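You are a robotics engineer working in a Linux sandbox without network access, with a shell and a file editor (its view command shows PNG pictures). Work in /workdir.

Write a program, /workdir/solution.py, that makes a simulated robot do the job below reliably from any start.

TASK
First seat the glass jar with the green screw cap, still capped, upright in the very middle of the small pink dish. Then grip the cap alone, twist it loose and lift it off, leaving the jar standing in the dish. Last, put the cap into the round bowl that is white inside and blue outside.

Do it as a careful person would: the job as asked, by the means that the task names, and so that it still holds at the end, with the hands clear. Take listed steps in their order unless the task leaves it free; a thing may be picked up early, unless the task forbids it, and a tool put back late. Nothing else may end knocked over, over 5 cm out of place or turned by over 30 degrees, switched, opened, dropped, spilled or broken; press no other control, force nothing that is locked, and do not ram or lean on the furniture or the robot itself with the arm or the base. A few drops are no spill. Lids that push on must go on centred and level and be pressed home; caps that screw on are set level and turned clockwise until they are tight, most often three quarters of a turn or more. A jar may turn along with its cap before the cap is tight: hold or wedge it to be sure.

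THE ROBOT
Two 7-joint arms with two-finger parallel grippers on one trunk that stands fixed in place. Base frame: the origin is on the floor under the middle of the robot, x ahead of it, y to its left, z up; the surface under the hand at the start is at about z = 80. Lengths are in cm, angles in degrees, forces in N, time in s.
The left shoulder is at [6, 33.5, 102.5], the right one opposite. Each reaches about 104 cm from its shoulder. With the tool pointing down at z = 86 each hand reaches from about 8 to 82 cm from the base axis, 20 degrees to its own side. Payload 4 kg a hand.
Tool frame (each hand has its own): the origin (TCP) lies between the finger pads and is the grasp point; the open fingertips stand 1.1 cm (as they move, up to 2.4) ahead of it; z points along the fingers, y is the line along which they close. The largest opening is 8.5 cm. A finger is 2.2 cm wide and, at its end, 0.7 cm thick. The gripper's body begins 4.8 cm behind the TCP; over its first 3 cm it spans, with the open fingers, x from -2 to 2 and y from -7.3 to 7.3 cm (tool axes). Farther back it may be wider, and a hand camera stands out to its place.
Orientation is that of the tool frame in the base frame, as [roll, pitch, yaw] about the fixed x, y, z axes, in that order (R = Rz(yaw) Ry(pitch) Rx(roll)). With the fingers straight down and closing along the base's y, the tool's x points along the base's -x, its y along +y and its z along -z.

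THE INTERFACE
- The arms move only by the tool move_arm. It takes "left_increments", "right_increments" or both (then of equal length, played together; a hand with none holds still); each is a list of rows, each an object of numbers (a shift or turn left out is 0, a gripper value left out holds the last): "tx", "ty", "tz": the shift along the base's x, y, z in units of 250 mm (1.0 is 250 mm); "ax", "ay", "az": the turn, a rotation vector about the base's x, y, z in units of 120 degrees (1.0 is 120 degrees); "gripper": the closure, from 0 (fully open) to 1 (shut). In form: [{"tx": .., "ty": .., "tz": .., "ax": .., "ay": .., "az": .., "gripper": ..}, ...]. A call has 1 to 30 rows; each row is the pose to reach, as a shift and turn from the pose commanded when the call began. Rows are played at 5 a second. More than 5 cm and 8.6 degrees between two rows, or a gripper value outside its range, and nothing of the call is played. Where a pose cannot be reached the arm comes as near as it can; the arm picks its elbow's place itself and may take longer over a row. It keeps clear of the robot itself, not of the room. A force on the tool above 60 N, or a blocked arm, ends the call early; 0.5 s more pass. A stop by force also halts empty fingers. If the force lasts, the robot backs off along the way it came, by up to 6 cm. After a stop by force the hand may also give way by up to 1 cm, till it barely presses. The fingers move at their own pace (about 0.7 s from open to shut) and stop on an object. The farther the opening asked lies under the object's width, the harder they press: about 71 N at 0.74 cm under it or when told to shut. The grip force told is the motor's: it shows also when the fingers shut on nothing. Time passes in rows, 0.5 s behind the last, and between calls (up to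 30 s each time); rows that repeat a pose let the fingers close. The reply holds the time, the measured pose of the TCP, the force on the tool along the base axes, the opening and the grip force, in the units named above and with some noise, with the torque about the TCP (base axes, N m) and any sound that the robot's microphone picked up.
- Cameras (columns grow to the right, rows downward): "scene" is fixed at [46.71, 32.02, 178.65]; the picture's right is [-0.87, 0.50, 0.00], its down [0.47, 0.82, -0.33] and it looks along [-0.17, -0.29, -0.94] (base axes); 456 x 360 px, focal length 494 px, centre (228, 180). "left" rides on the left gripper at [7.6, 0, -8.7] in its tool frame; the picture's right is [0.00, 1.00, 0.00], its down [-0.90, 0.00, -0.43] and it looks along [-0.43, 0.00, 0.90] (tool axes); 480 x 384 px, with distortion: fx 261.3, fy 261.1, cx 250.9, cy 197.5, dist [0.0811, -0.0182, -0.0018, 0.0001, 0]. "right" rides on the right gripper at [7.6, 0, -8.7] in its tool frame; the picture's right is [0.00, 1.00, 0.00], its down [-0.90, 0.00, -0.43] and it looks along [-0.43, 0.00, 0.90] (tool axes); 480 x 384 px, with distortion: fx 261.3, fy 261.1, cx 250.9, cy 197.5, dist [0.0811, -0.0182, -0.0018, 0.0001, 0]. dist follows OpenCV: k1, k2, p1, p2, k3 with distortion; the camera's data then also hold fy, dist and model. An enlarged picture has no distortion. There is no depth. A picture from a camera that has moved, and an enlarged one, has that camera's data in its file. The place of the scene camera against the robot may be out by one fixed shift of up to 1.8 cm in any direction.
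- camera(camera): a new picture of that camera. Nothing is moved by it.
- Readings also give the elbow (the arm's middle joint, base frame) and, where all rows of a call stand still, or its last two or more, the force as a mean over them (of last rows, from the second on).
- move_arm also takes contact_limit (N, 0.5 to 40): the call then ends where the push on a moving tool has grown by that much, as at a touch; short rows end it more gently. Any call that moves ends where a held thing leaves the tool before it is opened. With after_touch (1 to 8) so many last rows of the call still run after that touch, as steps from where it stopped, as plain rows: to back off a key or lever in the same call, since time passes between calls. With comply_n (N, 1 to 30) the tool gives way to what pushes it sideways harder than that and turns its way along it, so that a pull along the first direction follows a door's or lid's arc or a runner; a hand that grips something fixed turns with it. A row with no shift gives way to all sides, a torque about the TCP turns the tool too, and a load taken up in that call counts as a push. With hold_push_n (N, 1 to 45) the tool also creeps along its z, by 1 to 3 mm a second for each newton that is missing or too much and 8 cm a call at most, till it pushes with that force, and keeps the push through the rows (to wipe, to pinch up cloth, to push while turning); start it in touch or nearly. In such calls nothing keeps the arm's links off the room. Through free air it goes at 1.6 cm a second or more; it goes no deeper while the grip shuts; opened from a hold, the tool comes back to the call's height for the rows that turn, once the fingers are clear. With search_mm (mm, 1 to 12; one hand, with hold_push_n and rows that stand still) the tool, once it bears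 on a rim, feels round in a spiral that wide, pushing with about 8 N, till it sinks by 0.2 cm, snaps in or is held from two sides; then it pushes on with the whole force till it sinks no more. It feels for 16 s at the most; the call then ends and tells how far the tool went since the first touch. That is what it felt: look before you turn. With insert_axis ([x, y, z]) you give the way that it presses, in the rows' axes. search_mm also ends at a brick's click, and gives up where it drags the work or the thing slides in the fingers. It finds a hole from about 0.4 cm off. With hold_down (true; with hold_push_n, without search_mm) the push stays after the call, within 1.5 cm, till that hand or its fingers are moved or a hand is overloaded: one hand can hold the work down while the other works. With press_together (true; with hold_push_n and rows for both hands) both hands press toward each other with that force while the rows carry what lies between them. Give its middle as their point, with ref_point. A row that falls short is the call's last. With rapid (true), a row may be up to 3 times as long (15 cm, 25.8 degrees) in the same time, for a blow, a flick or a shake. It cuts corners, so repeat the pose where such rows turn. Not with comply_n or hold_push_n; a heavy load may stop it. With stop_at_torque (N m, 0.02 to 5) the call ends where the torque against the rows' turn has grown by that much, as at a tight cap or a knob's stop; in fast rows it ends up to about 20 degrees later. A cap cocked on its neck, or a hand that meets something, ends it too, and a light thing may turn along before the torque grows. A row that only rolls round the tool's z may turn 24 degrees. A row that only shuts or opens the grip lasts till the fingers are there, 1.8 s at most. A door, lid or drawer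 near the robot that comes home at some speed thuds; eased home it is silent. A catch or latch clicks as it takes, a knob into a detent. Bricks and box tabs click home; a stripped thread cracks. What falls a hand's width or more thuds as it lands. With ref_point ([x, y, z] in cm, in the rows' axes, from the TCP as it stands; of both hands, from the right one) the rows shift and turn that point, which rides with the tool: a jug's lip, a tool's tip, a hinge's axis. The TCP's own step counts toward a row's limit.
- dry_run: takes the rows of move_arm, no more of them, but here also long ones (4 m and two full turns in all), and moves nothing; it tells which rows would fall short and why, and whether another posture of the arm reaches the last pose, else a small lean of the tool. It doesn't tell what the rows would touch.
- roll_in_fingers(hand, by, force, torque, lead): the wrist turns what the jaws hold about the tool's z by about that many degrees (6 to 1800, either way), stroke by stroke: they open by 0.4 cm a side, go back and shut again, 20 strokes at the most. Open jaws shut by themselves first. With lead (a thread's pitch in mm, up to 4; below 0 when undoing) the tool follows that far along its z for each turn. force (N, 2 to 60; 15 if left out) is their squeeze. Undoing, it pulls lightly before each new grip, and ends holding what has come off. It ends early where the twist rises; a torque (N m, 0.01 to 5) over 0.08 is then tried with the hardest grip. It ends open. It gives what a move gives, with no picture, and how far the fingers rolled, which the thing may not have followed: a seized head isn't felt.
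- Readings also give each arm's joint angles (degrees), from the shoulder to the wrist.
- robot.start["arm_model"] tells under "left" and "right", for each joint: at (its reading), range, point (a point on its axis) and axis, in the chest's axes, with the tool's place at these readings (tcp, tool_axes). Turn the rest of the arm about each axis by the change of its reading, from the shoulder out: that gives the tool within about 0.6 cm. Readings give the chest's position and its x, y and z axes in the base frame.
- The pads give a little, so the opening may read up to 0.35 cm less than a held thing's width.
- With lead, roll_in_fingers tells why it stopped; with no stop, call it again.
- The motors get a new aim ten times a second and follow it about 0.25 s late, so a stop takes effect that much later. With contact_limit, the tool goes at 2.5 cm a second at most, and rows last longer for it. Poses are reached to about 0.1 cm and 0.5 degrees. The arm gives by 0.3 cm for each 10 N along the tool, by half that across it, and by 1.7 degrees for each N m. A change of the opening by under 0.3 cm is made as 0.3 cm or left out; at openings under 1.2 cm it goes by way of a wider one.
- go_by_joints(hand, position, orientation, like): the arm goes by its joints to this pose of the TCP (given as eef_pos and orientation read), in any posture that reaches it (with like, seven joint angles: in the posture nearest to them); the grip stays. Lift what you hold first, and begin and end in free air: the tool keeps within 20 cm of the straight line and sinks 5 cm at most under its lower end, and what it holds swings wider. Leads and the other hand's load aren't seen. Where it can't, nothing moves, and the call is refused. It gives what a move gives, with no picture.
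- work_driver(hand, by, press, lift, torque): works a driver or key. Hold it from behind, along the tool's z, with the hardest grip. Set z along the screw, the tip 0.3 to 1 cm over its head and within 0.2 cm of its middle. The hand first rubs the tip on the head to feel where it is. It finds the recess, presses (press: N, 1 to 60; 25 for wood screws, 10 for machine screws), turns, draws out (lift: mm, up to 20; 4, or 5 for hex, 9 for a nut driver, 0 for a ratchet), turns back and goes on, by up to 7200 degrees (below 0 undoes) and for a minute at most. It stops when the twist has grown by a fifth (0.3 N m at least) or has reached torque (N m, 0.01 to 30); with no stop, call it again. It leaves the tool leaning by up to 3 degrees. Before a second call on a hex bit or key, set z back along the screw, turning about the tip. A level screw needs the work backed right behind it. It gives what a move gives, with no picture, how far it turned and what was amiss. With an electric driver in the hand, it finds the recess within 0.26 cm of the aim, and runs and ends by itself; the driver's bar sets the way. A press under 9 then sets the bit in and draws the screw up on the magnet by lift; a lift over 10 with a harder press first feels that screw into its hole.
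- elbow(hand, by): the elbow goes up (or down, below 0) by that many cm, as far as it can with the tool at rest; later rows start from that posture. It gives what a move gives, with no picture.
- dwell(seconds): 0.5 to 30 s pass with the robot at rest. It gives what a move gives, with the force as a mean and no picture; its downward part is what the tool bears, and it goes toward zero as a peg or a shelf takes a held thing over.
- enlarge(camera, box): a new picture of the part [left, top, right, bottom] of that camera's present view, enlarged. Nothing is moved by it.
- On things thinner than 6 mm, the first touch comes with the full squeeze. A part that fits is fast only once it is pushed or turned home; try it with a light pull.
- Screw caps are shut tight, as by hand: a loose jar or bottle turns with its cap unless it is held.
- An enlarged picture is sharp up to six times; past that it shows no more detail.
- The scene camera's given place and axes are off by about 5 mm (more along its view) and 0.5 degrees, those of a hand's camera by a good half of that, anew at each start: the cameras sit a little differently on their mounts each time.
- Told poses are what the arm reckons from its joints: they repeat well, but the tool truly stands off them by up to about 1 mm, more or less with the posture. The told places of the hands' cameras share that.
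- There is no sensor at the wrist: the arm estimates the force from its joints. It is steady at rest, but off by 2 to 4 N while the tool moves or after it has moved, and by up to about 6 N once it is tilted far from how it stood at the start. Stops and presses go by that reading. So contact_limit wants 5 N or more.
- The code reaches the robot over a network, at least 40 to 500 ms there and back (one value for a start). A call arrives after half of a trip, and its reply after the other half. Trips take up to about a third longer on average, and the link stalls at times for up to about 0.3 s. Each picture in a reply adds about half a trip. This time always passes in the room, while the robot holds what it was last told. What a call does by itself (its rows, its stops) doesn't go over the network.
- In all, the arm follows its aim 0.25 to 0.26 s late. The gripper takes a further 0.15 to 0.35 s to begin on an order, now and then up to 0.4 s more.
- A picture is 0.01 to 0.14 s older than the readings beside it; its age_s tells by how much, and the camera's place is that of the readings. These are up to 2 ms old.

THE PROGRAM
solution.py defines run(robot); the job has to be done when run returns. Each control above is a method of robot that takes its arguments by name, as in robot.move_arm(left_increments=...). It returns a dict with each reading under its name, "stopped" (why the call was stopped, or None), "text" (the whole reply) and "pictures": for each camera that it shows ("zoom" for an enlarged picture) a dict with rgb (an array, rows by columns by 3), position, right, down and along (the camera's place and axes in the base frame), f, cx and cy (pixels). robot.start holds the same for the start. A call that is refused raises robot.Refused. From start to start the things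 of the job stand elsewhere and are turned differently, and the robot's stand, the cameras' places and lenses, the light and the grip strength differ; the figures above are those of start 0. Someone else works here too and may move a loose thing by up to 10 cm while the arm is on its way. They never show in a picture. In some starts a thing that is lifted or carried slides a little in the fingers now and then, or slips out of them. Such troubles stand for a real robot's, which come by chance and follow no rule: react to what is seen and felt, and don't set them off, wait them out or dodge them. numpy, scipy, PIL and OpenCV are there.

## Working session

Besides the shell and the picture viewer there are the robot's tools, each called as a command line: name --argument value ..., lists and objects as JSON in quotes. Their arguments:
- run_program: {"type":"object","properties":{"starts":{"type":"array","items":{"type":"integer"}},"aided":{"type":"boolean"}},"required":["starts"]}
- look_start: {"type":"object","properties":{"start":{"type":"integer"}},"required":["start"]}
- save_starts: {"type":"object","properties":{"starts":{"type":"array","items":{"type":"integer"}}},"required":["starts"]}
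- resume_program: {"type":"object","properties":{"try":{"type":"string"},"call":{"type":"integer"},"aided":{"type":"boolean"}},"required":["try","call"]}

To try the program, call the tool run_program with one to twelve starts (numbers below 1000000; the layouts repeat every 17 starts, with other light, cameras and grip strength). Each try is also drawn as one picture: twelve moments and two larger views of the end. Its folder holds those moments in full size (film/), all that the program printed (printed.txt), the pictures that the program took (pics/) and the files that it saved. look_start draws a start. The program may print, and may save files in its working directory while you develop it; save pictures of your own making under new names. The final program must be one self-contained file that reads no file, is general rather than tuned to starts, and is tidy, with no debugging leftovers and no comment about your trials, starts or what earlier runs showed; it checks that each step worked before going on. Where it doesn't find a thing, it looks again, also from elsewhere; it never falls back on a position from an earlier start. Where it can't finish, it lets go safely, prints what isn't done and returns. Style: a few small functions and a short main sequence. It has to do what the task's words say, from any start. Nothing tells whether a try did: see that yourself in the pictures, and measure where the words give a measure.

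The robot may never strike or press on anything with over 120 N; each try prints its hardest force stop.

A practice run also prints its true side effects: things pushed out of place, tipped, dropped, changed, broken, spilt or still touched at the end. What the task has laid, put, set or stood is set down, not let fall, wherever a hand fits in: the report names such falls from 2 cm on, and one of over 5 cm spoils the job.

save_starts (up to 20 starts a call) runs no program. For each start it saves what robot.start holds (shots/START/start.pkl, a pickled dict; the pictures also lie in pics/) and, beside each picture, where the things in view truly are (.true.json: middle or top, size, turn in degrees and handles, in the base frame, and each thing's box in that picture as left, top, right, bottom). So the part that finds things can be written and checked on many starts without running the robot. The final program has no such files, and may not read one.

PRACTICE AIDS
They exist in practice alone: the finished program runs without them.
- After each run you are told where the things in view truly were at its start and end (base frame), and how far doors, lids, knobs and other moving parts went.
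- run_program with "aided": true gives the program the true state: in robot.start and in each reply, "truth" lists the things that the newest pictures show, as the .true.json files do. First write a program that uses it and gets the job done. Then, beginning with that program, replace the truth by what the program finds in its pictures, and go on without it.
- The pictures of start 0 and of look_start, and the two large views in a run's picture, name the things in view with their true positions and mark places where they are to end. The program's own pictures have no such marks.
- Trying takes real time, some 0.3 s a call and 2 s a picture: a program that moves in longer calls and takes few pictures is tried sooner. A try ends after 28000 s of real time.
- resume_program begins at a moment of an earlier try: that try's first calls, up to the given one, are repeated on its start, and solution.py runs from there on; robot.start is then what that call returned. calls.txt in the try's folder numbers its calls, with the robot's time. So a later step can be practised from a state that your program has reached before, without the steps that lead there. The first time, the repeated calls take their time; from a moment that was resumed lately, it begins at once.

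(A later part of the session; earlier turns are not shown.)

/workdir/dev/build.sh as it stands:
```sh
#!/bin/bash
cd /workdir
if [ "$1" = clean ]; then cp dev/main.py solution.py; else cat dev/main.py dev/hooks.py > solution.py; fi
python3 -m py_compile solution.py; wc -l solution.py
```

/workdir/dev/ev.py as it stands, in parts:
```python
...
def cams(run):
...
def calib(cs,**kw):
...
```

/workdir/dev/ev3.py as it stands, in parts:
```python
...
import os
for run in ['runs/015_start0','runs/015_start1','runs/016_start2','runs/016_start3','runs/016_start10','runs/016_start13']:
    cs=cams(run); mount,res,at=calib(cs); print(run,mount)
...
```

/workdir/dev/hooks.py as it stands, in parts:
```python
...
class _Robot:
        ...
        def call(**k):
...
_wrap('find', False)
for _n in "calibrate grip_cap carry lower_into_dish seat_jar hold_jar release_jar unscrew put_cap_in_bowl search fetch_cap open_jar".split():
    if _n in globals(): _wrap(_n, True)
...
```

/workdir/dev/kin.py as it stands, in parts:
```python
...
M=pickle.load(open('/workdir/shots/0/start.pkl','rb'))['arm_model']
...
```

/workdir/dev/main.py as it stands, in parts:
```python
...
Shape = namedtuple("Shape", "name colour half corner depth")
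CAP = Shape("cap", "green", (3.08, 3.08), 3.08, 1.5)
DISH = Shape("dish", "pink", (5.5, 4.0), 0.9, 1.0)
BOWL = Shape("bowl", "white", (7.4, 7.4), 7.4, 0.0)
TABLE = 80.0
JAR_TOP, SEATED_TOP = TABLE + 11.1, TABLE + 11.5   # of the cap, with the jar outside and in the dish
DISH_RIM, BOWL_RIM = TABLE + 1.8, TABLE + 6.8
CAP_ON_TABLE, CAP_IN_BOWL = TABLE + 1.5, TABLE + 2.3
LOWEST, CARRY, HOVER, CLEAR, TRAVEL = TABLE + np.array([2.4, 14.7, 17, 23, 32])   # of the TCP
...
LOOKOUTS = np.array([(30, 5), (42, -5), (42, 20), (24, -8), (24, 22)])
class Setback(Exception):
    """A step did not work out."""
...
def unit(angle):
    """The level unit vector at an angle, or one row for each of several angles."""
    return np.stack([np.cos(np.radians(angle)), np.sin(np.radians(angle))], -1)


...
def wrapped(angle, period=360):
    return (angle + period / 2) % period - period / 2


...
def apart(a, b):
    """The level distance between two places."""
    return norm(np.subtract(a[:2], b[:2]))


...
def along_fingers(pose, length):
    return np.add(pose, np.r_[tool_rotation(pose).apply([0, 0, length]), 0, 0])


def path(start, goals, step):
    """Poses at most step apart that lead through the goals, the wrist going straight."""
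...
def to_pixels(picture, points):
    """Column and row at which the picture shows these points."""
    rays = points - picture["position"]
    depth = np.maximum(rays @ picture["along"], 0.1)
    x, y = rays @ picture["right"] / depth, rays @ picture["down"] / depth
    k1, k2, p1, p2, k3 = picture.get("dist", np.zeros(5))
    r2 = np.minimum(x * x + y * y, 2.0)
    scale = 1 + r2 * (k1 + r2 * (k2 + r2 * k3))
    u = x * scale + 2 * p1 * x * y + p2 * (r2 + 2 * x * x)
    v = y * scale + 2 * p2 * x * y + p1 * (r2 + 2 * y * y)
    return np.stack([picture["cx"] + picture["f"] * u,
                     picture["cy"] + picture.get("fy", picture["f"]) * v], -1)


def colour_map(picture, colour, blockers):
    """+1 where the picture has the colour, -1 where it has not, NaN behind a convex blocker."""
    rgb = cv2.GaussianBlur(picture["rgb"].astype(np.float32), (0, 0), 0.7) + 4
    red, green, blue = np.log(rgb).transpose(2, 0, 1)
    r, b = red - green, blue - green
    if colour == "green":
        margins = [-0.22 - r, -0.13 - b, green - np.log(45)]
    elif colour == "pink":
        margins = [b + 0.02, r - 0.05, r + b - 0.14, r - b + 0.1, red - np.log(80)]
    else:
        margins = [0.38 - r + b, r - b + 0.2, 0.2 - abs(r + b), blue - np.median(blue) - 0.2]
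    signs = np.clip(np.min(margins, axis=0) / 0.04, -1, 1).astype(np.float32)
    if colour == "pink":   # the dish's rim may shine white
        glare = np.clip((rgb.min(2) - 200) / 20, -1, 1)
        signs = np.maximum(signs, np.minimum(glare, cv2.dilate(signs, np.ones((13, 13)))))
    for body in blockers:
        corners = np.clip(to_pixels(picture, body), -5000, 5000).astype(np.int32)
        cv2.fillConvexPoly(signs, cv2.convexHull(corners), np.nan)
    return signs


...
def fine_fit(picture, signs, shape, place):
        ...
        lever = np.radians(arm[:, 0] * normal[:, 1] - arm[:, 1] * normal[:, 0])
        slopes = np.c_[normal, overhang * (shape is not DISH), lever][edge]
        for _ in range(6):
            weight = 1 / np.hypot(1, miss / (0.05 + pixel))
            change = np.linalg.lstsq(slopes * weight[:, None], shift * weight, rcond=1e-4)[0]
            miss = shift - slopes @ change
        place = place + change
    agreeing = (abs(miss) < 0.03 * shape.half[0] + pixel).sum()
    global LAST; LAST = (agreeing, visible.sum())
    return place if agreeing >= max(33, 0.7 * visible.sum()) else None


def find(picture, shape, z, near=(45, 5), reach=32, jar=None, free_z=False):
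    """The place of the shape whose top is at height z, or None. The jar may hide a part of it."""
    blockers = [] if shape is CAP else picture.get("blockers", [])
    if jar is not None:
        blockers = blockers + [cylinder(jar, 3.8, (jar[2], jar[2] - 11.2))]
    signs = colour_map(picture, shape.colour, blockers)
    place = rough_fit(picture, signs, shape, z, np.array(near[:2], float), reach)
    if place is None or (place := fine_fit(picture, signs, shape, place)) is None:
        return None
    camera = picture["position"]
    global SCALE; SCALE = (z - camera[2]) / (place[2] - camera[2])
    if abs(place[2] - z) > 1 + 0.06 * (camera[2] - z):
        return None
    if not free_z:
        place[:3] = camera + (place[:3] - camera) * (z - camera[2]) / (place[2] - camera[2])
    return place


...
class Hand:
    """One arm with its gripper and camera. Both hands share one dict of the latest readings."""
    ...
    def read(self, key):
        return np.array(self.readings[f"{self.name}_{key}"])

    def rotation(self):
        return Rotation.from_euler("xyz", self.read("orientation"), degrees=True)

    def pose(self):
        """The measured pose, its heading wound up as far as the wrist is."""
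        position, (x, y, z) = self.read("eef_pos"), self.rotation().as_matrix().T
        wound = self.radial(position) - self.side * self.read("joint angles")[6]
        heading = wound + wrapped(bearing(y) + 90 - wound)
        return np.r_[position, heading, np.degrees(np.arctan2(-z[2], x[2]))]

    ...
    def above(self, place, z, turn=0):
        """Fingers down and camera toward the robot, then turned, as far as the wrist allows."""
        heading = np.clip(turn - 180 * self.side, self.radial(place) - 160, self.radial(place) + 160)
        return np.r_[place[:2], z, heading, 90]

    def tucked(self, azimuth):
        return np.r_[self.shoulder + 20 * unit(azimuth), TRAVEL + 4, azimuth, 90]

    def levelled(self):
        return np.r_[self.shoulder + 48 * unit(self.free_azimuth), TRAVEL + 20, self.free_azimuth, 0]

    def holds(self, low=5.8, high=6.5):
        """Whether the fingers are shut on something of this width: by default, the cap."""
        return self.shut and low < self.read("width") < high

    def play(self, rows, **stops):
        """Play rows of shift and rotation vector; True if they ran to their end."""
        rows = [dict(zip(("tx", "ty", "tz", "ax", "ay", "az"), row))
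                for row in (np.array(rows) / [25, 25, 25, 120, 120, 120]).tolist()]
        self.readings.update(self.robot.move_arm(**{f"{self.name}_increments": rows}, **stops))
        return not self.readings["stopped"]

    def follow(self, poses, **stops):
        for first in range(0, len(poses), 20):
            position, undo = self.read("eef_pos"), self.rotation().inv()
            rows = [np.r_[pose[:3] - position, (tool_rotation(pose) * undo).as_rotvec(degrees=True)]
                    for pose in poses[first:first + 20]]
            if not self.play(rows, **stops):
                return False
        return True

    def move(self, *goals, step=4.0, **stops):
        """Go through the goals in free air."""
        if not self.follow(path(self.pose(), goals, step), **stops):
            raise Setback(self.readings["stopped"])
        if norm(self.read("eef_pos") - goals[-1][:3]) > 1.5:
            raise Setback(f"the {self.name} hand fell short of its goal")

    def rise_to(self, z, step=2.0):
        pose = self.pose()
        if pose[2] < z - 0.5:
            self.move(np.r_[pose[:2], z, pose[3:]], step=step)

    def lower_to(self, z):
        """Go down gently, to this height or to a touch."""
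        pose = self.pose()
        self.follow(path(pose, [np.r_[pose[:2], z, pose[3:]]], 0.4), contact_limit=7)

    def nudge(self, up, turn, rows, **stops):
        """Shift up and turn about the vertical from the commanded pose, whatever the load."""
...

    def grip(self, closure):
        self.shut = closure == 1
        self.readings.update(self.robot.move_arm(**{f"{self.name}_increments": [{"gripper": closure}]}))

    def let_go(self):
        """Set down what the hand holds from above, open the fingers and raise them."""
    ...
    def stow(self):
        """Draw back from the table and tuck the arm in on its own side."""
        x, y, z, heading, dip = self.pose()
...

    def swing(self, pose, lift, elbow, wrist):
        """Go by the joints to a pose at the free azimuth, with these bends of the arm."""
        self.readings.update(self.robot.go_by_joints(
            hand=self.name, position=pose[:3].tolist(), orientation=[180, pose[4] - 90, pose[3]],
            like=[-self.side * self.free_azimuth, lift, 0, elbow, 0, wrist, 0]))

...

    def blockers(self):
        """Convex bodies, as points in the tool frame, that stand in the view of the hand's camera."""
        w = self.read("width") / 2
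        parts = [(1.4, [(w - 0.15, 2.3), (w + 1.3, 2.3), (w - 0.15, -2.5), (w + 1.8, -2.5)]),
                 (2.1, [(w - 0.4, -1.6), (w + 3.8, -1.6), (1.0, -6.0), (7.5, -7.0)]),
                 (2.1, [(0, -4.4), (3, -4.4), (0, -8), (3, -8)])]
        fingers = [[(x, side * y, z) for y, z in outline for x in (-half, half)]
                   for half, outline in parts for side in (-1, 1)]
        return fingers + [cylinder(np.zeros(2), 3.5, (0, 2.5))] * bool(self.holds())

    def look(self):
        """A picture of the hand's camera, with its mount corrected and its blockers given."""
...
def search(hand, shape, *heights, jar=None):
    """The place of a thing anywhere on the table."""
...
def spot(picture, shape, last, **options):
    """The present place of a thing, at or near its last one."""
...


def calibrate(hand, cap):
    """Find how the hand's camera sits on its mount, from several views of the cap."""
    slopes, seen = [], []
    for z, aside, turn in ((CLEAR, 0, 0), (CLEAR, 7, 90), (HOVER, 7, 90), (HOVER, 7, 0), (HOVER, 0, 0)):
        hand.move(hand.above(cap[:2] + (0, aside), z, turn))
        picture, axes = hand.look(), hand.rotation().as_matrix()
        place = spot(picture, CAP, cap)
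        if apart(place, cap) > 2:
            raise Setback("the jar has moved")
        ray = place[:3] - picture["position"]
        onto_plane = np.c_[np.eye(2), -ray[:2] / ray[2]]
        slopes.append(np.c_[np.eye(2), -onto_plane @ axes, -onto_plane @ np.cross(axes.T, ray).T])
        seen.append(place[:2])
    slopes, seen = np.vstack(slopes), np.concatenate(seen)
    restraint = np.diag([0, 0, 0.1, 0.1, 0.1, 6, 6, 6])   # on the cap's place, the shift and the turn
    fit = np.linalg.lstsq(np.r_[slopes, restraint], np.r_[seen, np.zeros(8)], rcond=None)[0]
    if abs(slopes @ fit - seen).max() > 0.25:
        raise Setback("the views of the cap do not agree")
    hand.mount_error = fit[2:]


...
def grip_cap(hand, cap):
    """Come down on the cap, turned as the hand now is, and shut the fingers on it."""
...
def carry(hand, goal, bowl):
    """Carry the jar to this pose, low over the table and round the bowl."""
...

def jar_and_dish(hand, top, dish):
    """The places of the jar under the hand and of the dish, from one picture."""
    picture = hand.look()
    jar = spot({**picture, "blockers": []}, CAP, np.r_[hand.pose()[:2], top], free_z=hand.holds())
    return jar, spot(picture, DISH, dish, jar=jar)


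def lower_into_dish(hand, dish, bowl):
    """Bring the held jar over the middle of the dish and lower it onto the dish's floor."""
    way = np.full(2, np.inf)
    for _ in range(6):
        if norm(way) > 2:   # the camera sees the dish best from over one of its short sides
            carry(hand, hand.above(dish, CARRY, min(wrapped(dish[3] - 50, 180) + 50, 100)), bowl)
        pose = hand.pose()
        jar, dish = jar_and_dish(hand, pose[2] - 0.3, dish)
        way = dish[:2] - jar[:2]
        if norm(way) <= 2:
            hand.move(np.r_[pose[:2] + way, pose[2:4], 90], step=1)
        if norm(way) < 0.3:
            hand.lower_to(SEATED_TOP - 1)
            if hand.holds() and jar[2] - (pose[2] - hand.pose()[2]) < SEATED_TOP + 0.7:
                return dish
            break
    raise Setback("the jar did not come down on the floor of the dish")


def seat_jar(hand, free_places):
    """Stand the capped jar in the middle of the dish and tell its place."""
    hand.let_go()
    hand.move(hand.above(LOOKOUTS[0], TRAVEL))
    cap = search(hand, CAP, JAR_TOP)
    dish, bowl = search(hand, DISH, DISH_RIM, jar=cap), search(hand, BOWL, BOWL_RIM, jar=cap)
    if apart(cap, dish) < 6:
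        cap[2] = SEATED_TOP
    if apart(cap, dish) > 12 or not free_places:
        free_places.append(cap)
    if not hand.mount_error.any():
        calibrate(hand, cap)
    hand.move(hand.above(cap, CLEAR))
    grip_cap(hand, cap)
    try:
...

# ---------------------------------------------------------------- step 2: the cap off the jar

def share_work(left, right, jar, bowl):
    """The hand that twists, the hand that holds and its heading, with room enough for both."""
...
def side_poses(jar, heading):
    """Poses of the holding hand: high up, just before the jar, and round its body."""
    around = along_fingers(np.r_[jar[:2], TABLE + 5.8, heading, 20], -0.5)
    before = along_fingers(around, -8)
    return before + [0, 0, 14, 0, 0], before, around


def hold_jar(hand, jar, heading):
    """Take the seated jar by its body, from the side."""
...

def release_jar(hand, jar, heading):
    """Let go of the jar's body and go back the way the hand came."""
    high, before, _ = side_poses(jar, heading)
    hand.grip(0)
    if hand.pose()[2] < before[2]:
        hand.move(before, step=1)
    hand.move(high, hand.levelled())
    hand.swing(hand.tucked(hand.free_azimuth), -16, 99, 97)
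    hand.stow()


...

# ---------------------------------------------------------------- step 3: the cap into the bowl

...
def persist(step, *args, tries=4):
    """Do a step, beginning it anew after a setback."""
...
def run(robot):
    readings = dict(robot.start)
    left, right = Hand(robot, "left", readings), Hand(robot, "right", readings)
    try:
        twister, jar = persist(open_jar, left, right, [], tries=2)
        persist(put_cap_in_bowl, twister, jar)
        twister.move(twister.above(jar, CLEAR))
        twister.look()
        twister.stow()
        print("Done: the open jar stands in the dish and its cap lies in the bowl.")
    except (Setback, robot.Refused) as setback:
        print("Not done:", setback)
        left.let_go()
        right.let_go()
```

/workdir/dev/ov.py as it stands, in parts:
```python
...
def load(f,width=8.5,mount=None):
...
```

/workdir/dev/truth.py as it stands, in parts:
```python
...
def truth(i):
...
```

```bash
cd /workdir; cat dev/truth.py; cat dev/kin.py | head -60; cat dev/clear.py | head -50; python3 - <<'E'
import sys; sys.path.insert(0,'dev')
import main as M, numpy as np
from truth import truth
L=M.Hand(None,'left',{});R=M.Hand(None,'right',{})
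for i in range(17):
    t=truth(i); print(i,t if i==0 else '')
    break
E
```

```text
import json,glob,numpy as np
def truth(i):
    th={}
    for j in (i%17,i%17+17):
      for c in ['scene','left','right']:
        for t in json.load(open(f'/workdir/shots/{j}/pics/000_{c}.true.json'))['things']:
            th.setdefault((t['name'],'top' in t),t)
    d=th[('jewellery dish',True)]
    return dict(cap=np.r_[th[('lid',False)]['centre'][:2],0],dish=np.r_[d['top'][:2],d['yaw']],bowl=np.r_[th[('cereal bowl',True)]['top'][:2],0])
import pickle,numpy as np,sys
from scipy.spatial.transform import Rotation as Rot
from scipy.optimize import least_squares
sys.path.insert(0,'/workdir/dev')
from lib import tool_rot
M=pickle.load(open('/workdir/shots/0/start.pkl','rb'))['arm_model']
def fk(h,q):
    m=M[h]; R=np.eye(3); t=np.array([0,0,102.5]); pts=[]
    for a,p,q0,qi in zip(m['axis'],m['point'],m['at'],q):
        p=np.array(p); a=np.array(a)/np.linalg.norm(a); pts.append(R@p+t)
        r=Rot.from_rotvec(a*np.radians(qi-q0)).as_matrix()
        t=t+R@(p-r@p); R=R@r
    return R@np.array(m['tcp'])+t, R@np.array(m['tool_axes']).T, np.array(pts)
def ik(h,pos,hd,dip,q0):
    Rt=tool_rot(hd,dip)
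    def f(q):
        p,R,_=fk(h,q); return np.r_[p-pos,30*(Rot.from_matrix(R)*Rt.inv()).as_rotvec(),0.02*q[2]]
    r=least_squares(f,q0); return r.x,np.abs(r.fun[:6]).max()
DISH={0:(60.3,15),1:(53,4.7),2:(44.1,21.9),3:(26.2,22.1),4:(48.9,14.4),5:(53.6,19.2),6:(64.7,27),7:(38.8,16.9),8:(39.2,14.8),9:(54.1,21.3),10:(32.8,21),11:(44,19.6),12:(49.5,28.3),13:(56.1,9.8),14:(53.4,4.3),15:(48.6,21),16:(38.7,12.9)}
BOWL={0:(36.3,5.8),1:(49.7,-13.5),2:(60.6,-12.2),3:(50.4,-10),4:(36.7,-17.8),5:(36.7,-7.9),6:(53.3,-8.2),7:(45.6,-11),8:(48.9,-14.2),9:(45.4,-15.4),10:(57.4,-15.3),11:(34.4,1.8),12:(45,-.8),13:(48.7,-6.8),14:(61.5,-14.5),15:(41.9,-16.7),16:(59.3,-7.5)}
SH={'left':np.array([6,33.5]),'right':np.array([6,-33.5])}
def options(h,J,B,dip=18):
    out=[]
    J=np.array(J);B=np.array(B)
    for psi in (range(-130,1,10) if h=='left' else range(0,111,10)):
        u=np.array([np.cos(np.radians(psi)),np.sin(np.radians(psi))])
        w=[np.linalg.norm(J-s*u-SH[h]) for s in (30,37.6)]
        s=np.clip((J-B)@u,0,24); c=np.linalg.norm(J-s*u-B)
        out.append((psi,min(w),c,J-37.6*u))
    return out
if __name__=='__main__':
    np.set_printoptions(precision=0,suppress=True,linewidth=200)
    for i in DISH:
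        d=np.linalg.norm(np.array(DISH[i])-SH['right']); h='left' if d<66 else 'right'
        ok=[(p,round(w),round(c),W) for p,w,c,W in options(h,DISH[i],BOWL[i]) if w>28 and c>14]
        print(i,round(d),h,[o[0] for o in ok])
        for p,w,c,W in ([ok[-1]] if h=='left' else [min(ok,key=lambda o:abs(o[0]-45))]):
            u=np.array([np.cos(np.radians(p)),np.sin(np.radians(p))]); s=-1 if h=='left' else 1
            az=np.degrees(np.arctan2(*(W-SH[h])[::-1]))
            for back,z in ((8,98),(0.5,85.6)):
                q,e=ik(h,np.r_[np.array(DISH[i])-back*u,z],p,18,[s*az,40,0,125,-s*(p-az),-60,0])
                print('     ',p,'az',round(az),q,round(e,2),'elbow',fk(h,q)[2][3],'wrist',fk(h,q)[2][5])
import sys,json; sys.path.insert(0,'/workdir/dev')
import numpy as np, main as M
from kin import fk,ik
from truth import truth
np.set_printoptions(precision=1,suppress=True,linewidth=200)
def cab(i):
    for j in (i,i+17):
        for c in ['scene','left','right']:
            for t in json.load(open(f'/workdir/shots/{j}/pics/000_{c}.true.json'))['things']:
                if t['name']=='arcade game left button': return t['centre'][1]+4.5
                if t['name']=='arcade game' and 'centre' in t: return t['centre'][1]+14.5
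    return -32.49
def dist(P,y0):
    d=np.c_[np.maximum(38.5-P[:,0],0),np.maximum(P[:,1]-y0,0),np.maximum(P[:,2]-122.5,0)]
    return np.linalg.norm(d,axis=1).min()
def arm(h,pos,hd,dip,sw):
    S=np.array([6,33.5 if h=='left' else -33.5,102.5]); W=M.along_fingers(np.r_[pos,hd,dip],-31)[:3]
    a,b=42.08,31.43; D=np.linalg.norm(W-S); u=(W-S)/D; x=(a*a-b*b+D*D)/(2*D); r=np.sqrt(max(a*a-x*x,0))
    up=np.array([0,0,1.])-u[2]*u; up/=np.linalg.norm(up); sd=np.cross(u,up)
    E=S+x*u+r*(np.cos(np.radians(sw))*up+np.sin(np.radians(sw))*sd)
    return np.vstack([np.linspace(S,E,30),np.linspace(E,W,30),np.linspace(W,W+(pos-W)*0.6,10)]),D
if __name__=='__main__':
  hands=[M.Hand(None,n,{}) for n in ('left','right')]
  for i in range(17):
    T=truth(i); y0=cab(i); t,h,hd=M.share_work(hands,T['dish'][:2],T['bowl']); b=T['bowl'][:2]
    rad=M.bearing(b-t.shoulder); head=rad+np.clip(M.wrapped(160-rad),-165,165)
    s=''
    for dip in (90,100,110):
        s+=' | dip %d: '%dip+' '.join('%.0f'%(dist(arm(t.name,np.r_[b,83.3],head,dip,sw)[0],y0)-4.6) for sw in (-25,0,25))+' D %.0f'%arm(t.name,np.r_[b,96],head,dip,0)[1]
    print(i,t.name[0],'panel',y0,'bowl',b,s)
0 {'cap': array([30.1, 22.6,  0. ]), 'dish': array([60.3, 15. , 35. ]), 'bowl': array([36.3,  5.8,  0. ])}
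```

```bash
cd /workdir; grep -h "left the tool" runs/*/log.txt | sed 's/.*stopped/stopped/' | sort | uniq -c | head -3; python3 dev/ov.py $(ls runs/016_start2/pics/*.png | tail -1) 8.5 green $(ls runs/016_start13/pics/*.png | tail -1) 8.5 green; python3 -c "
import cv2; a=cv2.imread('dev/a.png'); cv2.imwrite('dev/a.png',cv2.resize(a,None,fx=.75,fy=.75))"
```

```text
      2 stopped in row 13 (left hand): the held thing left the tool; the commanded pose is now the measured one
      1 stopped in row 13 (left hand): the held thing left the tool; the commanded pose is now the measured one 
      2 stopped in row 16 (left hand): the held thing left the tool; the commanded pose is now the measured one
```

View /workdir/dev/a.png

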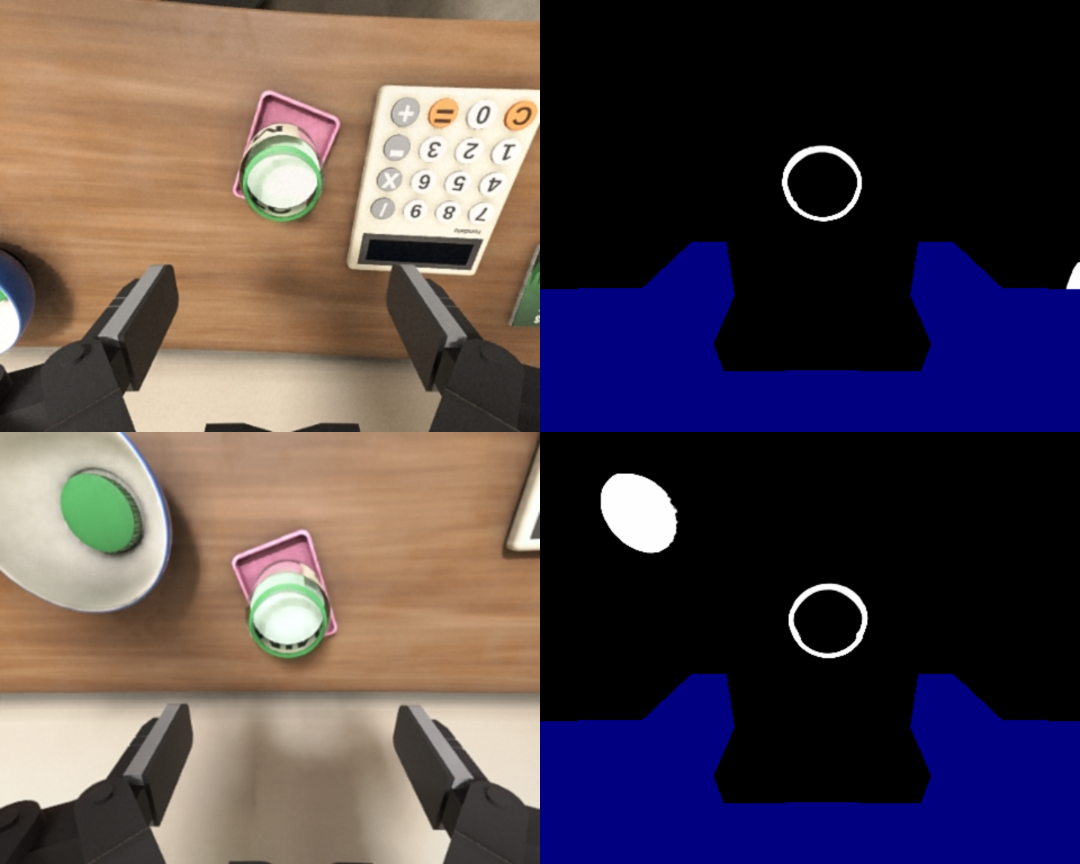

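```bash
cd /workdir; sed -n 30,38p runs/016_start2/calls.txt | cut -c1-200; cat > /tmp/t.py <<'E'

def run(robot):
    readings = dict(robot.start)
    h = Hand(robot, "left", readings); h.shut = True
    base = h.pose()
    across = unit(163 + 90)
    for name, aside, turn in (("plain", 0, 0), ("twist", 0, 12), ("plain", 0.2, 0), ("twist", 0.2, 12), ("plain", -0.2, 0), ("twist", -0.2, 12), ("plain", 0.35, 0), ("twist", 0.35, 20)):
        xy = base[:2] + aside * across
        h.move(np.r_[xy, 93.8, base[3] - turn, 90], step=1)
        rows = np.linspace(np.r_[xy, 93.8, base[3] - turn, 90], np.r_[xy, 90.5, base[3] + turn * 0.6, 90], 12)[1:]
        h.follow(list(rows), contact_limit=7)
        robot.camera(camera="left")
        print(name, aside, h.pose().round(2), h.read("force"))
E
cat dev/main.py /tmp/t.py dev/hooks.py > solution.py
```

```text
30 40.5 s camera
31 41.6 s move_arm
32 41.8 s camera
33 42.9 s move_arm
34 45.0 s move_arm
35 46.1 s move_arm
36 48.7 s move_arm
37 51.4 s move_arm
38 52.6 s move_arm
```

resume_program --try "016_start2" --call 34 --aided true

```text
start 2: the program ran to its end; ended at 77 s after 24 calls; force stops 0; side effects: mint jar/cap is still touched; picture: runs/017_start2/film.png
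truly, at the start (base frame, cm): mint jar middle [39.6, 5.2, 85.4], turned 11.0 degrees; jewellery dish top [44.1, 21.9, 80.3], turned -17.0 degrees; lid middle [39.6, 5.2, 90.4], turned 11.0 degrees; cereal bowl top [60.6, -12.2, 80.8], turned 107.0 degrees; jewellery dish middle [44.1, 21.9, 80.9], turned -17.0 degrees; calculator minus key middle [42.3, 32.9, 82.4], slid to -0.0 (shut 0.0, open 0.2); calculator plus key middle [39.1, 32.9, 82.4], slid to -0.0 (shut 0.0, open 0.2); arcade game left button middle [43.5, -32.0, 88.2], slid to -0.0 (shut 0.0, open 0.3); calculator times key middle [45.5, 32.9, 82.4], slid to -0.0 (shut 0.0, open 0.2); calculator divide key middle [48.7, 32.9, 82.4], slid to -0.0 (shut 0.0, open 0.2); calculator three key middle [42.3, 36.3, 82.4], slid to -0.0 (shut 0.0, open 0.2); calculator equals key middle [39.1, 36.3, 82.4], slid to -0.0 (shut 0.0, open 0.2); cereal bowl middle [60.6, -12.2, 83.4], turned 107.0 degrees; calculator six key middle [45.5, 36.3, 82.4], slid to -0.0 (shut 0.0, open 0.2); calculator nine key middle [48.7, 36.3, 82.4], slid to -0.0 (shut 0.0, open 0.2); calculator two key middle [42.3, 39.7, 82.4], slid to -0.0 (shut 0.0, open 0.2)
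truly, at the end (base frame, cm): mint jar middle [44.1, 21.6, 86.9], turned 2.0 degrees; lid middle [44.1, 21.6, 91.9], turned 2.0 degrees; cereal bowl top [60.6, -12.2, 80.8], turned 107.0 degrees; jewellery dish middle [44.1, 21.9, 80.9], turned -17.0 degrees; calculator times key middle [45.5, 32.9, 82.4], slid to -0.0 (shut 0.0, open 0.2); calculator minus key middle [42.3, 32.9, 82.4], slid to -0.0 (shut 0.0, open 0.2); calculator divide key middle [48.7, 32.9, 82.4], slid to -0.0 (shut 0.0, open 0.2); calculator plus key middle [39.1, 32.9, 82.4], slid to -0.0 (shut 0.0, open 0.2); calculator six key middle [45.5, 36.3, 82.4], slid to -0.0 (shut 0.0, open 0.2); calculator three key middle [42.3, 36.3, 82.4], slid to -0.0 (shut 0.0, open 0.2); calculator nine key middle [48.7, 36.3, 82.4], slid to -0.0 (shut 0.0, open 0.2); calculator equals key middle [39.1, 36.3, 82.4], slid to -0.0 (shut 0.0, open 0.2); calculator middle [47.0, 38.0, 81.1], turned -90.0 degrees; calculator five key middle [45.5, 39.7, 82.4], slid to -0.0 (shut 0.0, open 0.2); calculator two key middle [42.3, 39.7, 82.4], slid to -0.0 (shut 0.0, open 0.2); calculator eight key middle [48.7, 39.7, 82.4], slid to -0.0 (shut 0.0, open 0.2)
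truly, parts that move: calculator minus key slides from 0 (shut) to 2 (open) mm: -0 at the start, -0 to -0 on the way, -0 at the end; calculator plus key slides from 0 (shut) to 2 (open) mm: -0 at the start, -0 to -0 on the way, -0 at the end; arcade game left button slides from 0 (shut) to 3 (open) mm: -0 at the start, -0 to -0 on the way, -0 at the end; calculator times key slides from 0 (shut) to 2 (open) mm: -0 at the start, -0 to -0 on the way, -0 at the end; calculator divide key slides from 0 (shut) to 2 (open) mm: -0 at the start, -0 to -0 on the way, -0 at the end; calculator three key slides from 0 (shut) to 2 (open) mm: -0 at the start, -0 to -0 on the way, -0 at the end; calculator equals key slides from 0 (shut) to 2 (open) mm: -0 at the start, -0 to -0 on the way, -0 at the end; calculator six key slides from 0 (shut) to 2 (open) mm: -0 at the start, -0 to -0 on the way, -0 at the end
plain 0 [  44.17   21.83   91.89 -177.5    89.9 ] [ 1.5  0.5 -2.7]
twist 0 [  44.2    21.74   91.88 -178.2    90.  ] [ 0.9 -0.1 -3.1]
plain 0.2 [  44.16   21.63   92.92 -177.2    90.  ] [ 1.   0.1 -2.6]
twist 0.2 [  44.12   21.7    92.87 -183.1    89.9 ] [ 0.6 -0.7 -3.2]
plain -0.2 [  44.27   21.95   92.88 -177.6    89.9 ] [ 0.7 -0.4 -2.2]
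twist -0.2 [  44.27   21.93   92.85 -181.4    90.1 ] [ 0.8 -0.5 -3.7]
plain 0.35 [  44.13   21.56   92.95 -177.3    90.2 ] [ 1.5 -0.6 -2.3]
twist 0.35 [  44.06   21.57   92.93 -188.4    89.8 ] [ 1.3  0.2 -3.2]
```

```bash
cd /workdir; python3 - <<'E'
s=open('dev/main.py').read()
s=s.replace('''    if colour == "green":
        margins''','''    if "green" in colour:
        margins''')
s=s.replace('''    for body in blockers:
        corners''','''    if colour == "ringed in green":
        signs = np.where(binary_fill_holes(signs > 0), -signs, -1)
    for body in blockers:
        corners''')
s=s.replace("from scipy.spatial","from scipy.ndimage import binary_fill_holes\nfrom scipy.spatial")
s=s.replace('''DISH = Shape(''','''MOUTH = Shape("open jar", "ringed in green", (2.55, 2.55), 2.55, 0.0)
DISH = Shape(''')
open('dev/main.py','w').write(s)
E
cat > dev/ev4.py <<'E'
from ev import *
for run in ['runs/016_start2','runs/016_start10','runs/016_start13']:
    cs=cams(run); mount=calib(cs)[0]; c=cs[-1]; p=ov.load(c['pic'],8.5,mount if c['cam']=='left' else None)
    print(run,c['cam'],c['true'],p['position'])
    for z in (89.7,):
        a=M.find(p,M.MOUTH,z,c['true']['jar'],12,free_z=True); print(a,M.LAST); a=M.find(p,M.MOUTH,z,c['true']['jar'],12); print(a)
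    print(M.find(p,M.DISH,81.8,c['true']['jar'],12,jar=np.r_[a[:2],91.5]),M.LAST, M.find(p,M.CAP,91.5,c['true']['jar'],12))
    for r in (2.55,2.9): pass
E
python3 dev/ev4.py
```

```text
runs/016_start2 left {'jar': array([44.3, 21.9, 85.8]), 'lid': array([ 60.8, -12.2,  81.5]), 'dish': array([44.1, 22. , 80.9])} [ 36.84  21.65 111.83]
[44.   21.94 90.58 -0.  ] (np.int64(120), np.int64(120))
[44.3  21.95 89.7  -0.  ]
[ 44.09  22.05  81.8  163.26] (np.int64(47), np.int64(49)) None
runs/016_start10 right {'jar': array([32.7, 20.9, 85.8]), 'lid': array([ 57.5, -15.4,  81.5]), 'dish': array([32.8, 21. , 80.9])} [ 25.17  20.75 111.72]
[32.54 20.81 90.    0.  ] (np.int64(114), np.int64(120))
[32.64 20.81 89.7   0.  ]
[32.42 21.05 81.8  85.96] (np.int64(59), np.int64(59)) None
runs/016_start13 right {'jar': array([56. ,  9.8, 85.8]), 'lid': array([48.8, -6.8, 81.5]), 'dish': array([56.1,  9.8, 80.9]), 'bowl': array([48.7, -6.8, 83.4])} [ 48.48   9.91 111.64]
[56.   10.28 90.16 -0.  ] (np.int64(120), np.int64(120))
[56.17 10.29 89.7  -0.  ]
[56.14 10.34 81.8  19.8 ] (np.int64(49), np.int64(49)) None
```

```bash
cd /workdir; python3 - <<'E'
s=open('dev/main.py').read()
def rep(a,b):
    global s
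    assert s.count(a)==1,(a,s.count(a)); s=s.replace(a,b)
def between(a,b,new):
    global s
    i=s.index(a); j=s.index(b,i); s=s[:i]+new+s[j:]
rep("(2.55, 2.55), 2.55","(2.62, 2.62), 2.62")
rep("    global LAST; LAST = (agreeing, visible.sum())\n","")
rep("    global SCALE; SCALE = (z - camera[2]) / (place[2] - camera[2])\n","")
rep("DISH_RIM, BOWL_RIM = TABLE + 1.8, TABLE + 6.8","DISH_RIM, BOWL_RIM, MOUTH_RING = TABLE + 1.8, TABLE + 6.8, TABLE + 9.7")
between("    def play(self","    def follow(",'''    def call(self, control, **arguments):
        """Use one of the robot's controls; True if it ran to its end."""
        self.readings.update(control(**arguments))
        return not self.readings["stopped"]

    def play(self, rows, **stops):
        """Play rows of shift and rotation vector; True if they ran to their end."""
        rows = [dict(zip(("tx", "ty", "tz", "ax", "ay", "az"), row))
                for row in (np.array(rows) / [25, 25, 25, 120, 120, 120]).tolist()]
        return self.call(self.robot.move_arm, **{f"{self.name}_increments": rows}, **stops)

''')
rep('''        self.readings.update(self.robot.move_arm(**{f"{self.name}_increments": [{"gripper": closure}]}))''','''        self.call(self.robot.move_arm, **{f"{self.name}_increments": [{"gripper": closure}]})''')
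between("        self.readings.update(self.robot.go_by_joints(","    def blockers",'''        if not self.call(self.robot.go_by_joints, hand=self.name, position=pose[:3].tolist(),
                         orientation=[180, pose[4] - 90, pose[3]],
                         like=[-self.side * self.free_azimuth, lift, 0, elbow, 0, wrist, 0]):
            raise Setback(self.readings["stopped"])

    def raise_elbow(self):
        self.call(self.robot.elbow, hand=self.name, by=15)

''')
rep("((CLEAR, 0, 0), (CLEAR, 7, 90), (HOVER, 7, 90), (HOVER, 7, 0), (HOVER, 0, 0))","((HOVER, 0, 0), (HOVER, 6, 90), (CLEAR, 6, 90), (CLEAR, 9, 0), (CLEAR, 0, 0))")
between("def jar_and_dish","# ---------------------------------------------------------------- step 2",'''def jar_and_dish(hand, top, dish):
    """The places of the jar under the hand and of the dish, from one picture."""
    picture = hand.look()
    jar = spot(picture, CAP, np.r_[hand.pose()[:2], top], free_z=True)
    return jar, spot(picture, DISH, dish, jar=jar)


def centre_over_dish(hand, dish, bowl):
    """Bring the held jar over the dish; tell the pose that would seat it, and the dish's place."""
    way = np.full(2, np.inf)
    for _ in range(6):
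        if norm(way) > 2:   # the camera sees the dish best from over one of its short sides
            carry(hand, hand.above(dish, CARRY, min(wrapped(dish[3] - 50, 180) + 50, 100)), bowl)
        else:
            hand.move(np.r_[hand.pose()[:2] + way, CARRY, hand.pose()[3], 90], step=1)
        pose = hand.pose()
        jar, dish = jar_and_dish(hand, pose[2] - 0.3, dish)
        way = dish[:2] - jar[:2]
        if norm(way) < 0.4:
            return np.r_[pose[:3] + np.r_[way, SEATED_TOP - jar[2]], pose[3], 90], dish
    raise Setback("the jar does not come over the middle of the dish")


def lower_into_dish(hand, seat, dish):
    """Lower the jar to the dish's floor; the dish is barely wider, so feel across for the way in."""
    for aside in (0, 0.12, -0.12, 0, 0.24, -0.24, 0.36, -0.36):
        hand.move(seat + np.r_[aside * unit(dish[3] + 90), 2, 0, 0], step=1)
        hand.lower_to(seat[2] - 1)
        if not hand.holds():
            raise Setback("the jar slipped out of the fingers")
        if hand.pose()[2] < seat[2] + 0.55:
            return
    raise Setback("the jar does not go down into the dish")


def seat_jar(hand, free_places):
    """Stand the capped jar in the middle of the dish and tell its place."""
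    hand.let_go()
    if not hand.mount_error.any():
        hand.move(hand.above(LOOKOUTS[0], TRAVEL))
        calibrate(hand, search(hand, CAP, JAR_TOP))
    hand.move(hand.above(LOOKOUTS[0], TRAVEL))
    cap = search(hand, CAP, JAR_TOP)
    dish, bowl = search(hand, DISH, DISH_RIM, jar=cap), search(hand, BOWL, BOWL_RIM, jar=cap)
    if apart(cap, dish) < 6:
        cap[2] = SEATED_TOP
    if apart(cap, dish) > 12 or not free_places:
        free_places.append(cap)
    hand.move(hand.above(cap, CLEAR))
    grip_cap(hand, cap)
    try:
        seat, dish = centre_over_dish(hand, dish, bowl)
        lower_into_dish(hand, seat, dish)
    except Setback:
        if hand.holds():
            carry(hand, hand.above(free_places[-1], CARRY), bowl)
        raise
    hand.grip(0)
    hand.rise_to(HOVER)
    jar, dish = jar_and_dish(hand, SEATED_TOP, dish)
    if apart(jar, dish) > 0.35 or abs(jar[2] - SEATED_TOP) > 0.6:
        raise Setback("the jar is not seated in the middle of the dish")
    return np.r_[jar[:2], SEATED_TOP, 0]


''')
rep("    return before + [0, 0, 14, 0, 0], before, around","    return along_fingers(before, -6) + [0, 0, 16, 0, 0], before, around")
between("def release_jar","# ---------------------------------------------------------------- step 3",'''def release_jar(hand, jar):
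    """Let go of the jar's body and go back the way the hand came."""
    hand.grip(0)
    high, before, _ = side_poses(jar, hand.pose()[3])
    for pose, step in ((before, 1), (high, 4)):
        if hand.pose()[2] < pose[2] - 0.5:
            hand.move(pose, step=step)
    if hand.pose()[4] < 45:
        hand.move(hand.levelled())
        hand.swing(hand.tucked(hand.free_azimuth), -16, 99, 97)
    hand.stow()


def straddle_cap(hand, jar, holder_heading):
    """Bring the open fingers down round the cap, with the camera over the holding hand."""
    radial = hand.radial(jar)
    heading = radial + wrapped(holder_heading + 180 - radial)
    short_of_jar = hand.shoulder + max(apart(jar, hand.shoulder) - 20, 20) * unit(radial)
    hand.move(hand.tucked(hand.free_azimuth), np.r_[short_of_jar, TRAVEL, heading, 90],
              np.r_[jar[:2], CLEAR, heading, 90])
    hand.raise_elbow()
    seen = spot(hand.look(), CAP, jar, free_z=True)
    if apart(seen, jar) > 2:
        raise Setback("the jar has moved")
    if not hand.mount_error.any():
        hand.mount_error[:3] = hand.rotation().inv().apply(jar[:3] - seen[:3])
    hand.grip(0.1)
    pose = np.r_[jar[:2], SEATED_TOP + 0.5, heading, 90]
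    hand.move(pose, step=1, contact_limit=10)
    return pose


def unscrew(hand, pose):
    """Turn the cap anticlockwise stroke by stroke, till a light pull lifts it off."""
    for stroke in range(10):
        hand.move(pose + [0, 0, 0.04 * stroke, -36, 0], step=4.4)
        hand.grip(1)
        if not hand.holds():
            raise Setback("the fingers missed the cap")
        hand.nudge(0.05, 72, 9 if stroke else 16)
        height = hand.pose()[2]
        hand.nudge(0.6, 0, 3)
        off = hand.pose()[2] > height + 0.4 and hand.nudge(3, 0, 8, contact_limit=10)
        if off or not hand.holds():
            hand.nudge(0, -36, 6)
            return
        hand.nudge(-0.5, 0, 2)
        hand.grip(0.1)
    raise Setback("the cap does not come off")


def open_jar(left, right, free_places):
    """Seat the jar, hold it and take its cap off; tell the two hands' parts and the jar's place."""
    right.stow()
    jar = persist(seat_jar, left, free_places)
    left.move(left.above(LOOKOUTS[0], TRAVEL))
    twister, holder, heading = share_work(left, right, jar, search(left, BOWL, BOWL_RIM, jar=jar))
    left.stow()
    holder.move(holder.tucked(holder.free_azimuth))
    holder.swing(holder.levelled(), -18, 128, -20)
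    try:
        hold_jar(holder, jar, heading)
        unscrew(twister, straddle_cap(twister, jar, heading))
    except Setback:
        twister.let_go()
        release_jar(holder, jar)
        raise
    return twister, holder, jar


''')
between("def run(robot)","    except (Setback, robot",'''def check_jar(hand, jar):
    """See that the jar stands open in the middle of the dish."""
    hand.move(hand.above(jar, CLEAR))
    picture = hand.look()
    mouth = spot(picture, MOUTH, np.r_[jar[:2], MOUTH_RING])
    if apart(mouth, spot(picture, DISH, np.r_[jar[:2], DISH_RIM], jar=mouth)) > 0.7:
        raise Setback("the open jar is no longer in the middle of the dish")


def run(robot):
    readings = dict(robot.start)
    left, right = Hand(robot, "left", readings), Hand(robot, "right", readings)
    try:
        twister, holder, jar = persist(open_jar, left, right, [], tries=2)
        persist(release_jar, holder, jar, tries=2)
        persist(put_cap_in_bowl, twister, jar)
        check_jar(twister, jar)
        twister.stow()
        print("Done: the open jar stands in the dish and its cap lies in the bowl.")
''')
rep("path(pose, [np.r_[pose[:2], z, pose[3:]]], 0.4)","path(pose, [np.r_[pose[:2], z, pose[3:]]], 0.35)")
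open('dev/main.py','w').write(s)
s=open('dev/hooks.py').read()
s=s.replace("lower_into_dish seat_jar","centre_over_dish lower_into_dish straddle_cap check_jar seat_jar")
open('dev/hooks.py','w').write(s)
E
dev/build.sh; sed -n '/^def find/,/^# -----/p' dev/main.py
```

```text
728 solution.py
def find(picture, shape, z, near=(45, 5), reach=32, jar=None, free_z=False):
    """The place of the shape whose top is at height z, or None. The jar may hide a part of it."""
    blockers = [] if shape is CAP else picture.get("blockers", [])
    if jar is not None:
        blockers = blockers + [cylinder(jar, 3.8, (jar[2], jar[2] - 11.2))]
    signs = colour_map(picture, shape.colour, blockers)
    place = rough_fit(picture, signs, shape, z, np.array(near[:2], float), reach)
    if place is None or (place := fine_fit(picture, signs, shape, place)) is None:
        return None
    camera = picture["position"]
    if abs(place[2] - z) > 1 + 0.06 * (camera[2] - z):
        return None
    if not free_z:
        place[:3] = camera + (place[:3] - camera) * (z - camera[2]) / (place[2] - camera[2])
    return place


# ---------------------------------------------------------------- a hand
```

```bash
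cd /workdir; sed -i 's/DISH_RIM\], jar=mouth))/DISH_RIM], jar=jar))/' dev/main.py; dev/build.sh; cat > dev/sum.py <<'E'
import sys,re,glob,numpy as np
for run in sorted(sum([glob.glob('/workdir/runs/'+a+'*') for a in sys.argv[1:]],[])):
    try: L=open(run+'/log.txt').read().split('\n')
    except FileNotFoundError: print(run,'no log'); continue
    ph='';ev=[];low=[];none=[];n=0;t=0;F=0;strokes=0
    for l in L:
        if re.match('[A-Z_]+ ',l):
            ph=l.split()[0]
            if ph=='HOLD_JAR': ev.append('hold %s %s'%(l.split()[1],l.split()[-1]))
        m=re.match(r'  #(\d+) (\w+) ([lr]) (\d+) t ([\d.]+) (\[.*?\]) (\[.*?\]) F (\[.*?\]).* w ([\d.]+) q (\[.*?\]) e (\[.*?\]) (.*)',l)
        if m:
            n=m[1];t=m[5];f=np.abs(eval(m[8])).max()
            if f>12: ev.append('#%s F%s %s'%(n,m[8],ph))
            if m[12].strip():
                if 'changed by' in m[12]:
                    if ph=='LOWER_INTO_DISH': low.append(eval(m[6])[2])
                    else: ev.append('#%s touch %s z%.1f'%(n,ph,eval(m[6])[2]))
                else: ev.append('#%s %s %s'%(n,ph,m[12][:110]))
        if l.startswith('!!') and (not ev or l.split(None,4)[4][:60] not in ev[-1]): ev.append('#%s !! '%n+l.split(None,3)[3][:90])
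        if 'REFUSED' in l or 'Error' in l: ev.append(l[:150])
        if l.endswith('None'): none.append(l.split()[1]+'@'+ph[:6])
        if 'mount' in l: mount=l.strip()
    print(run.split('/')[-1],'calls',n,'t',t,'low',low,'| none:',' '.join(none))
    for e in ev: print('     ',e)
E
```

```text
728 solution.py
```

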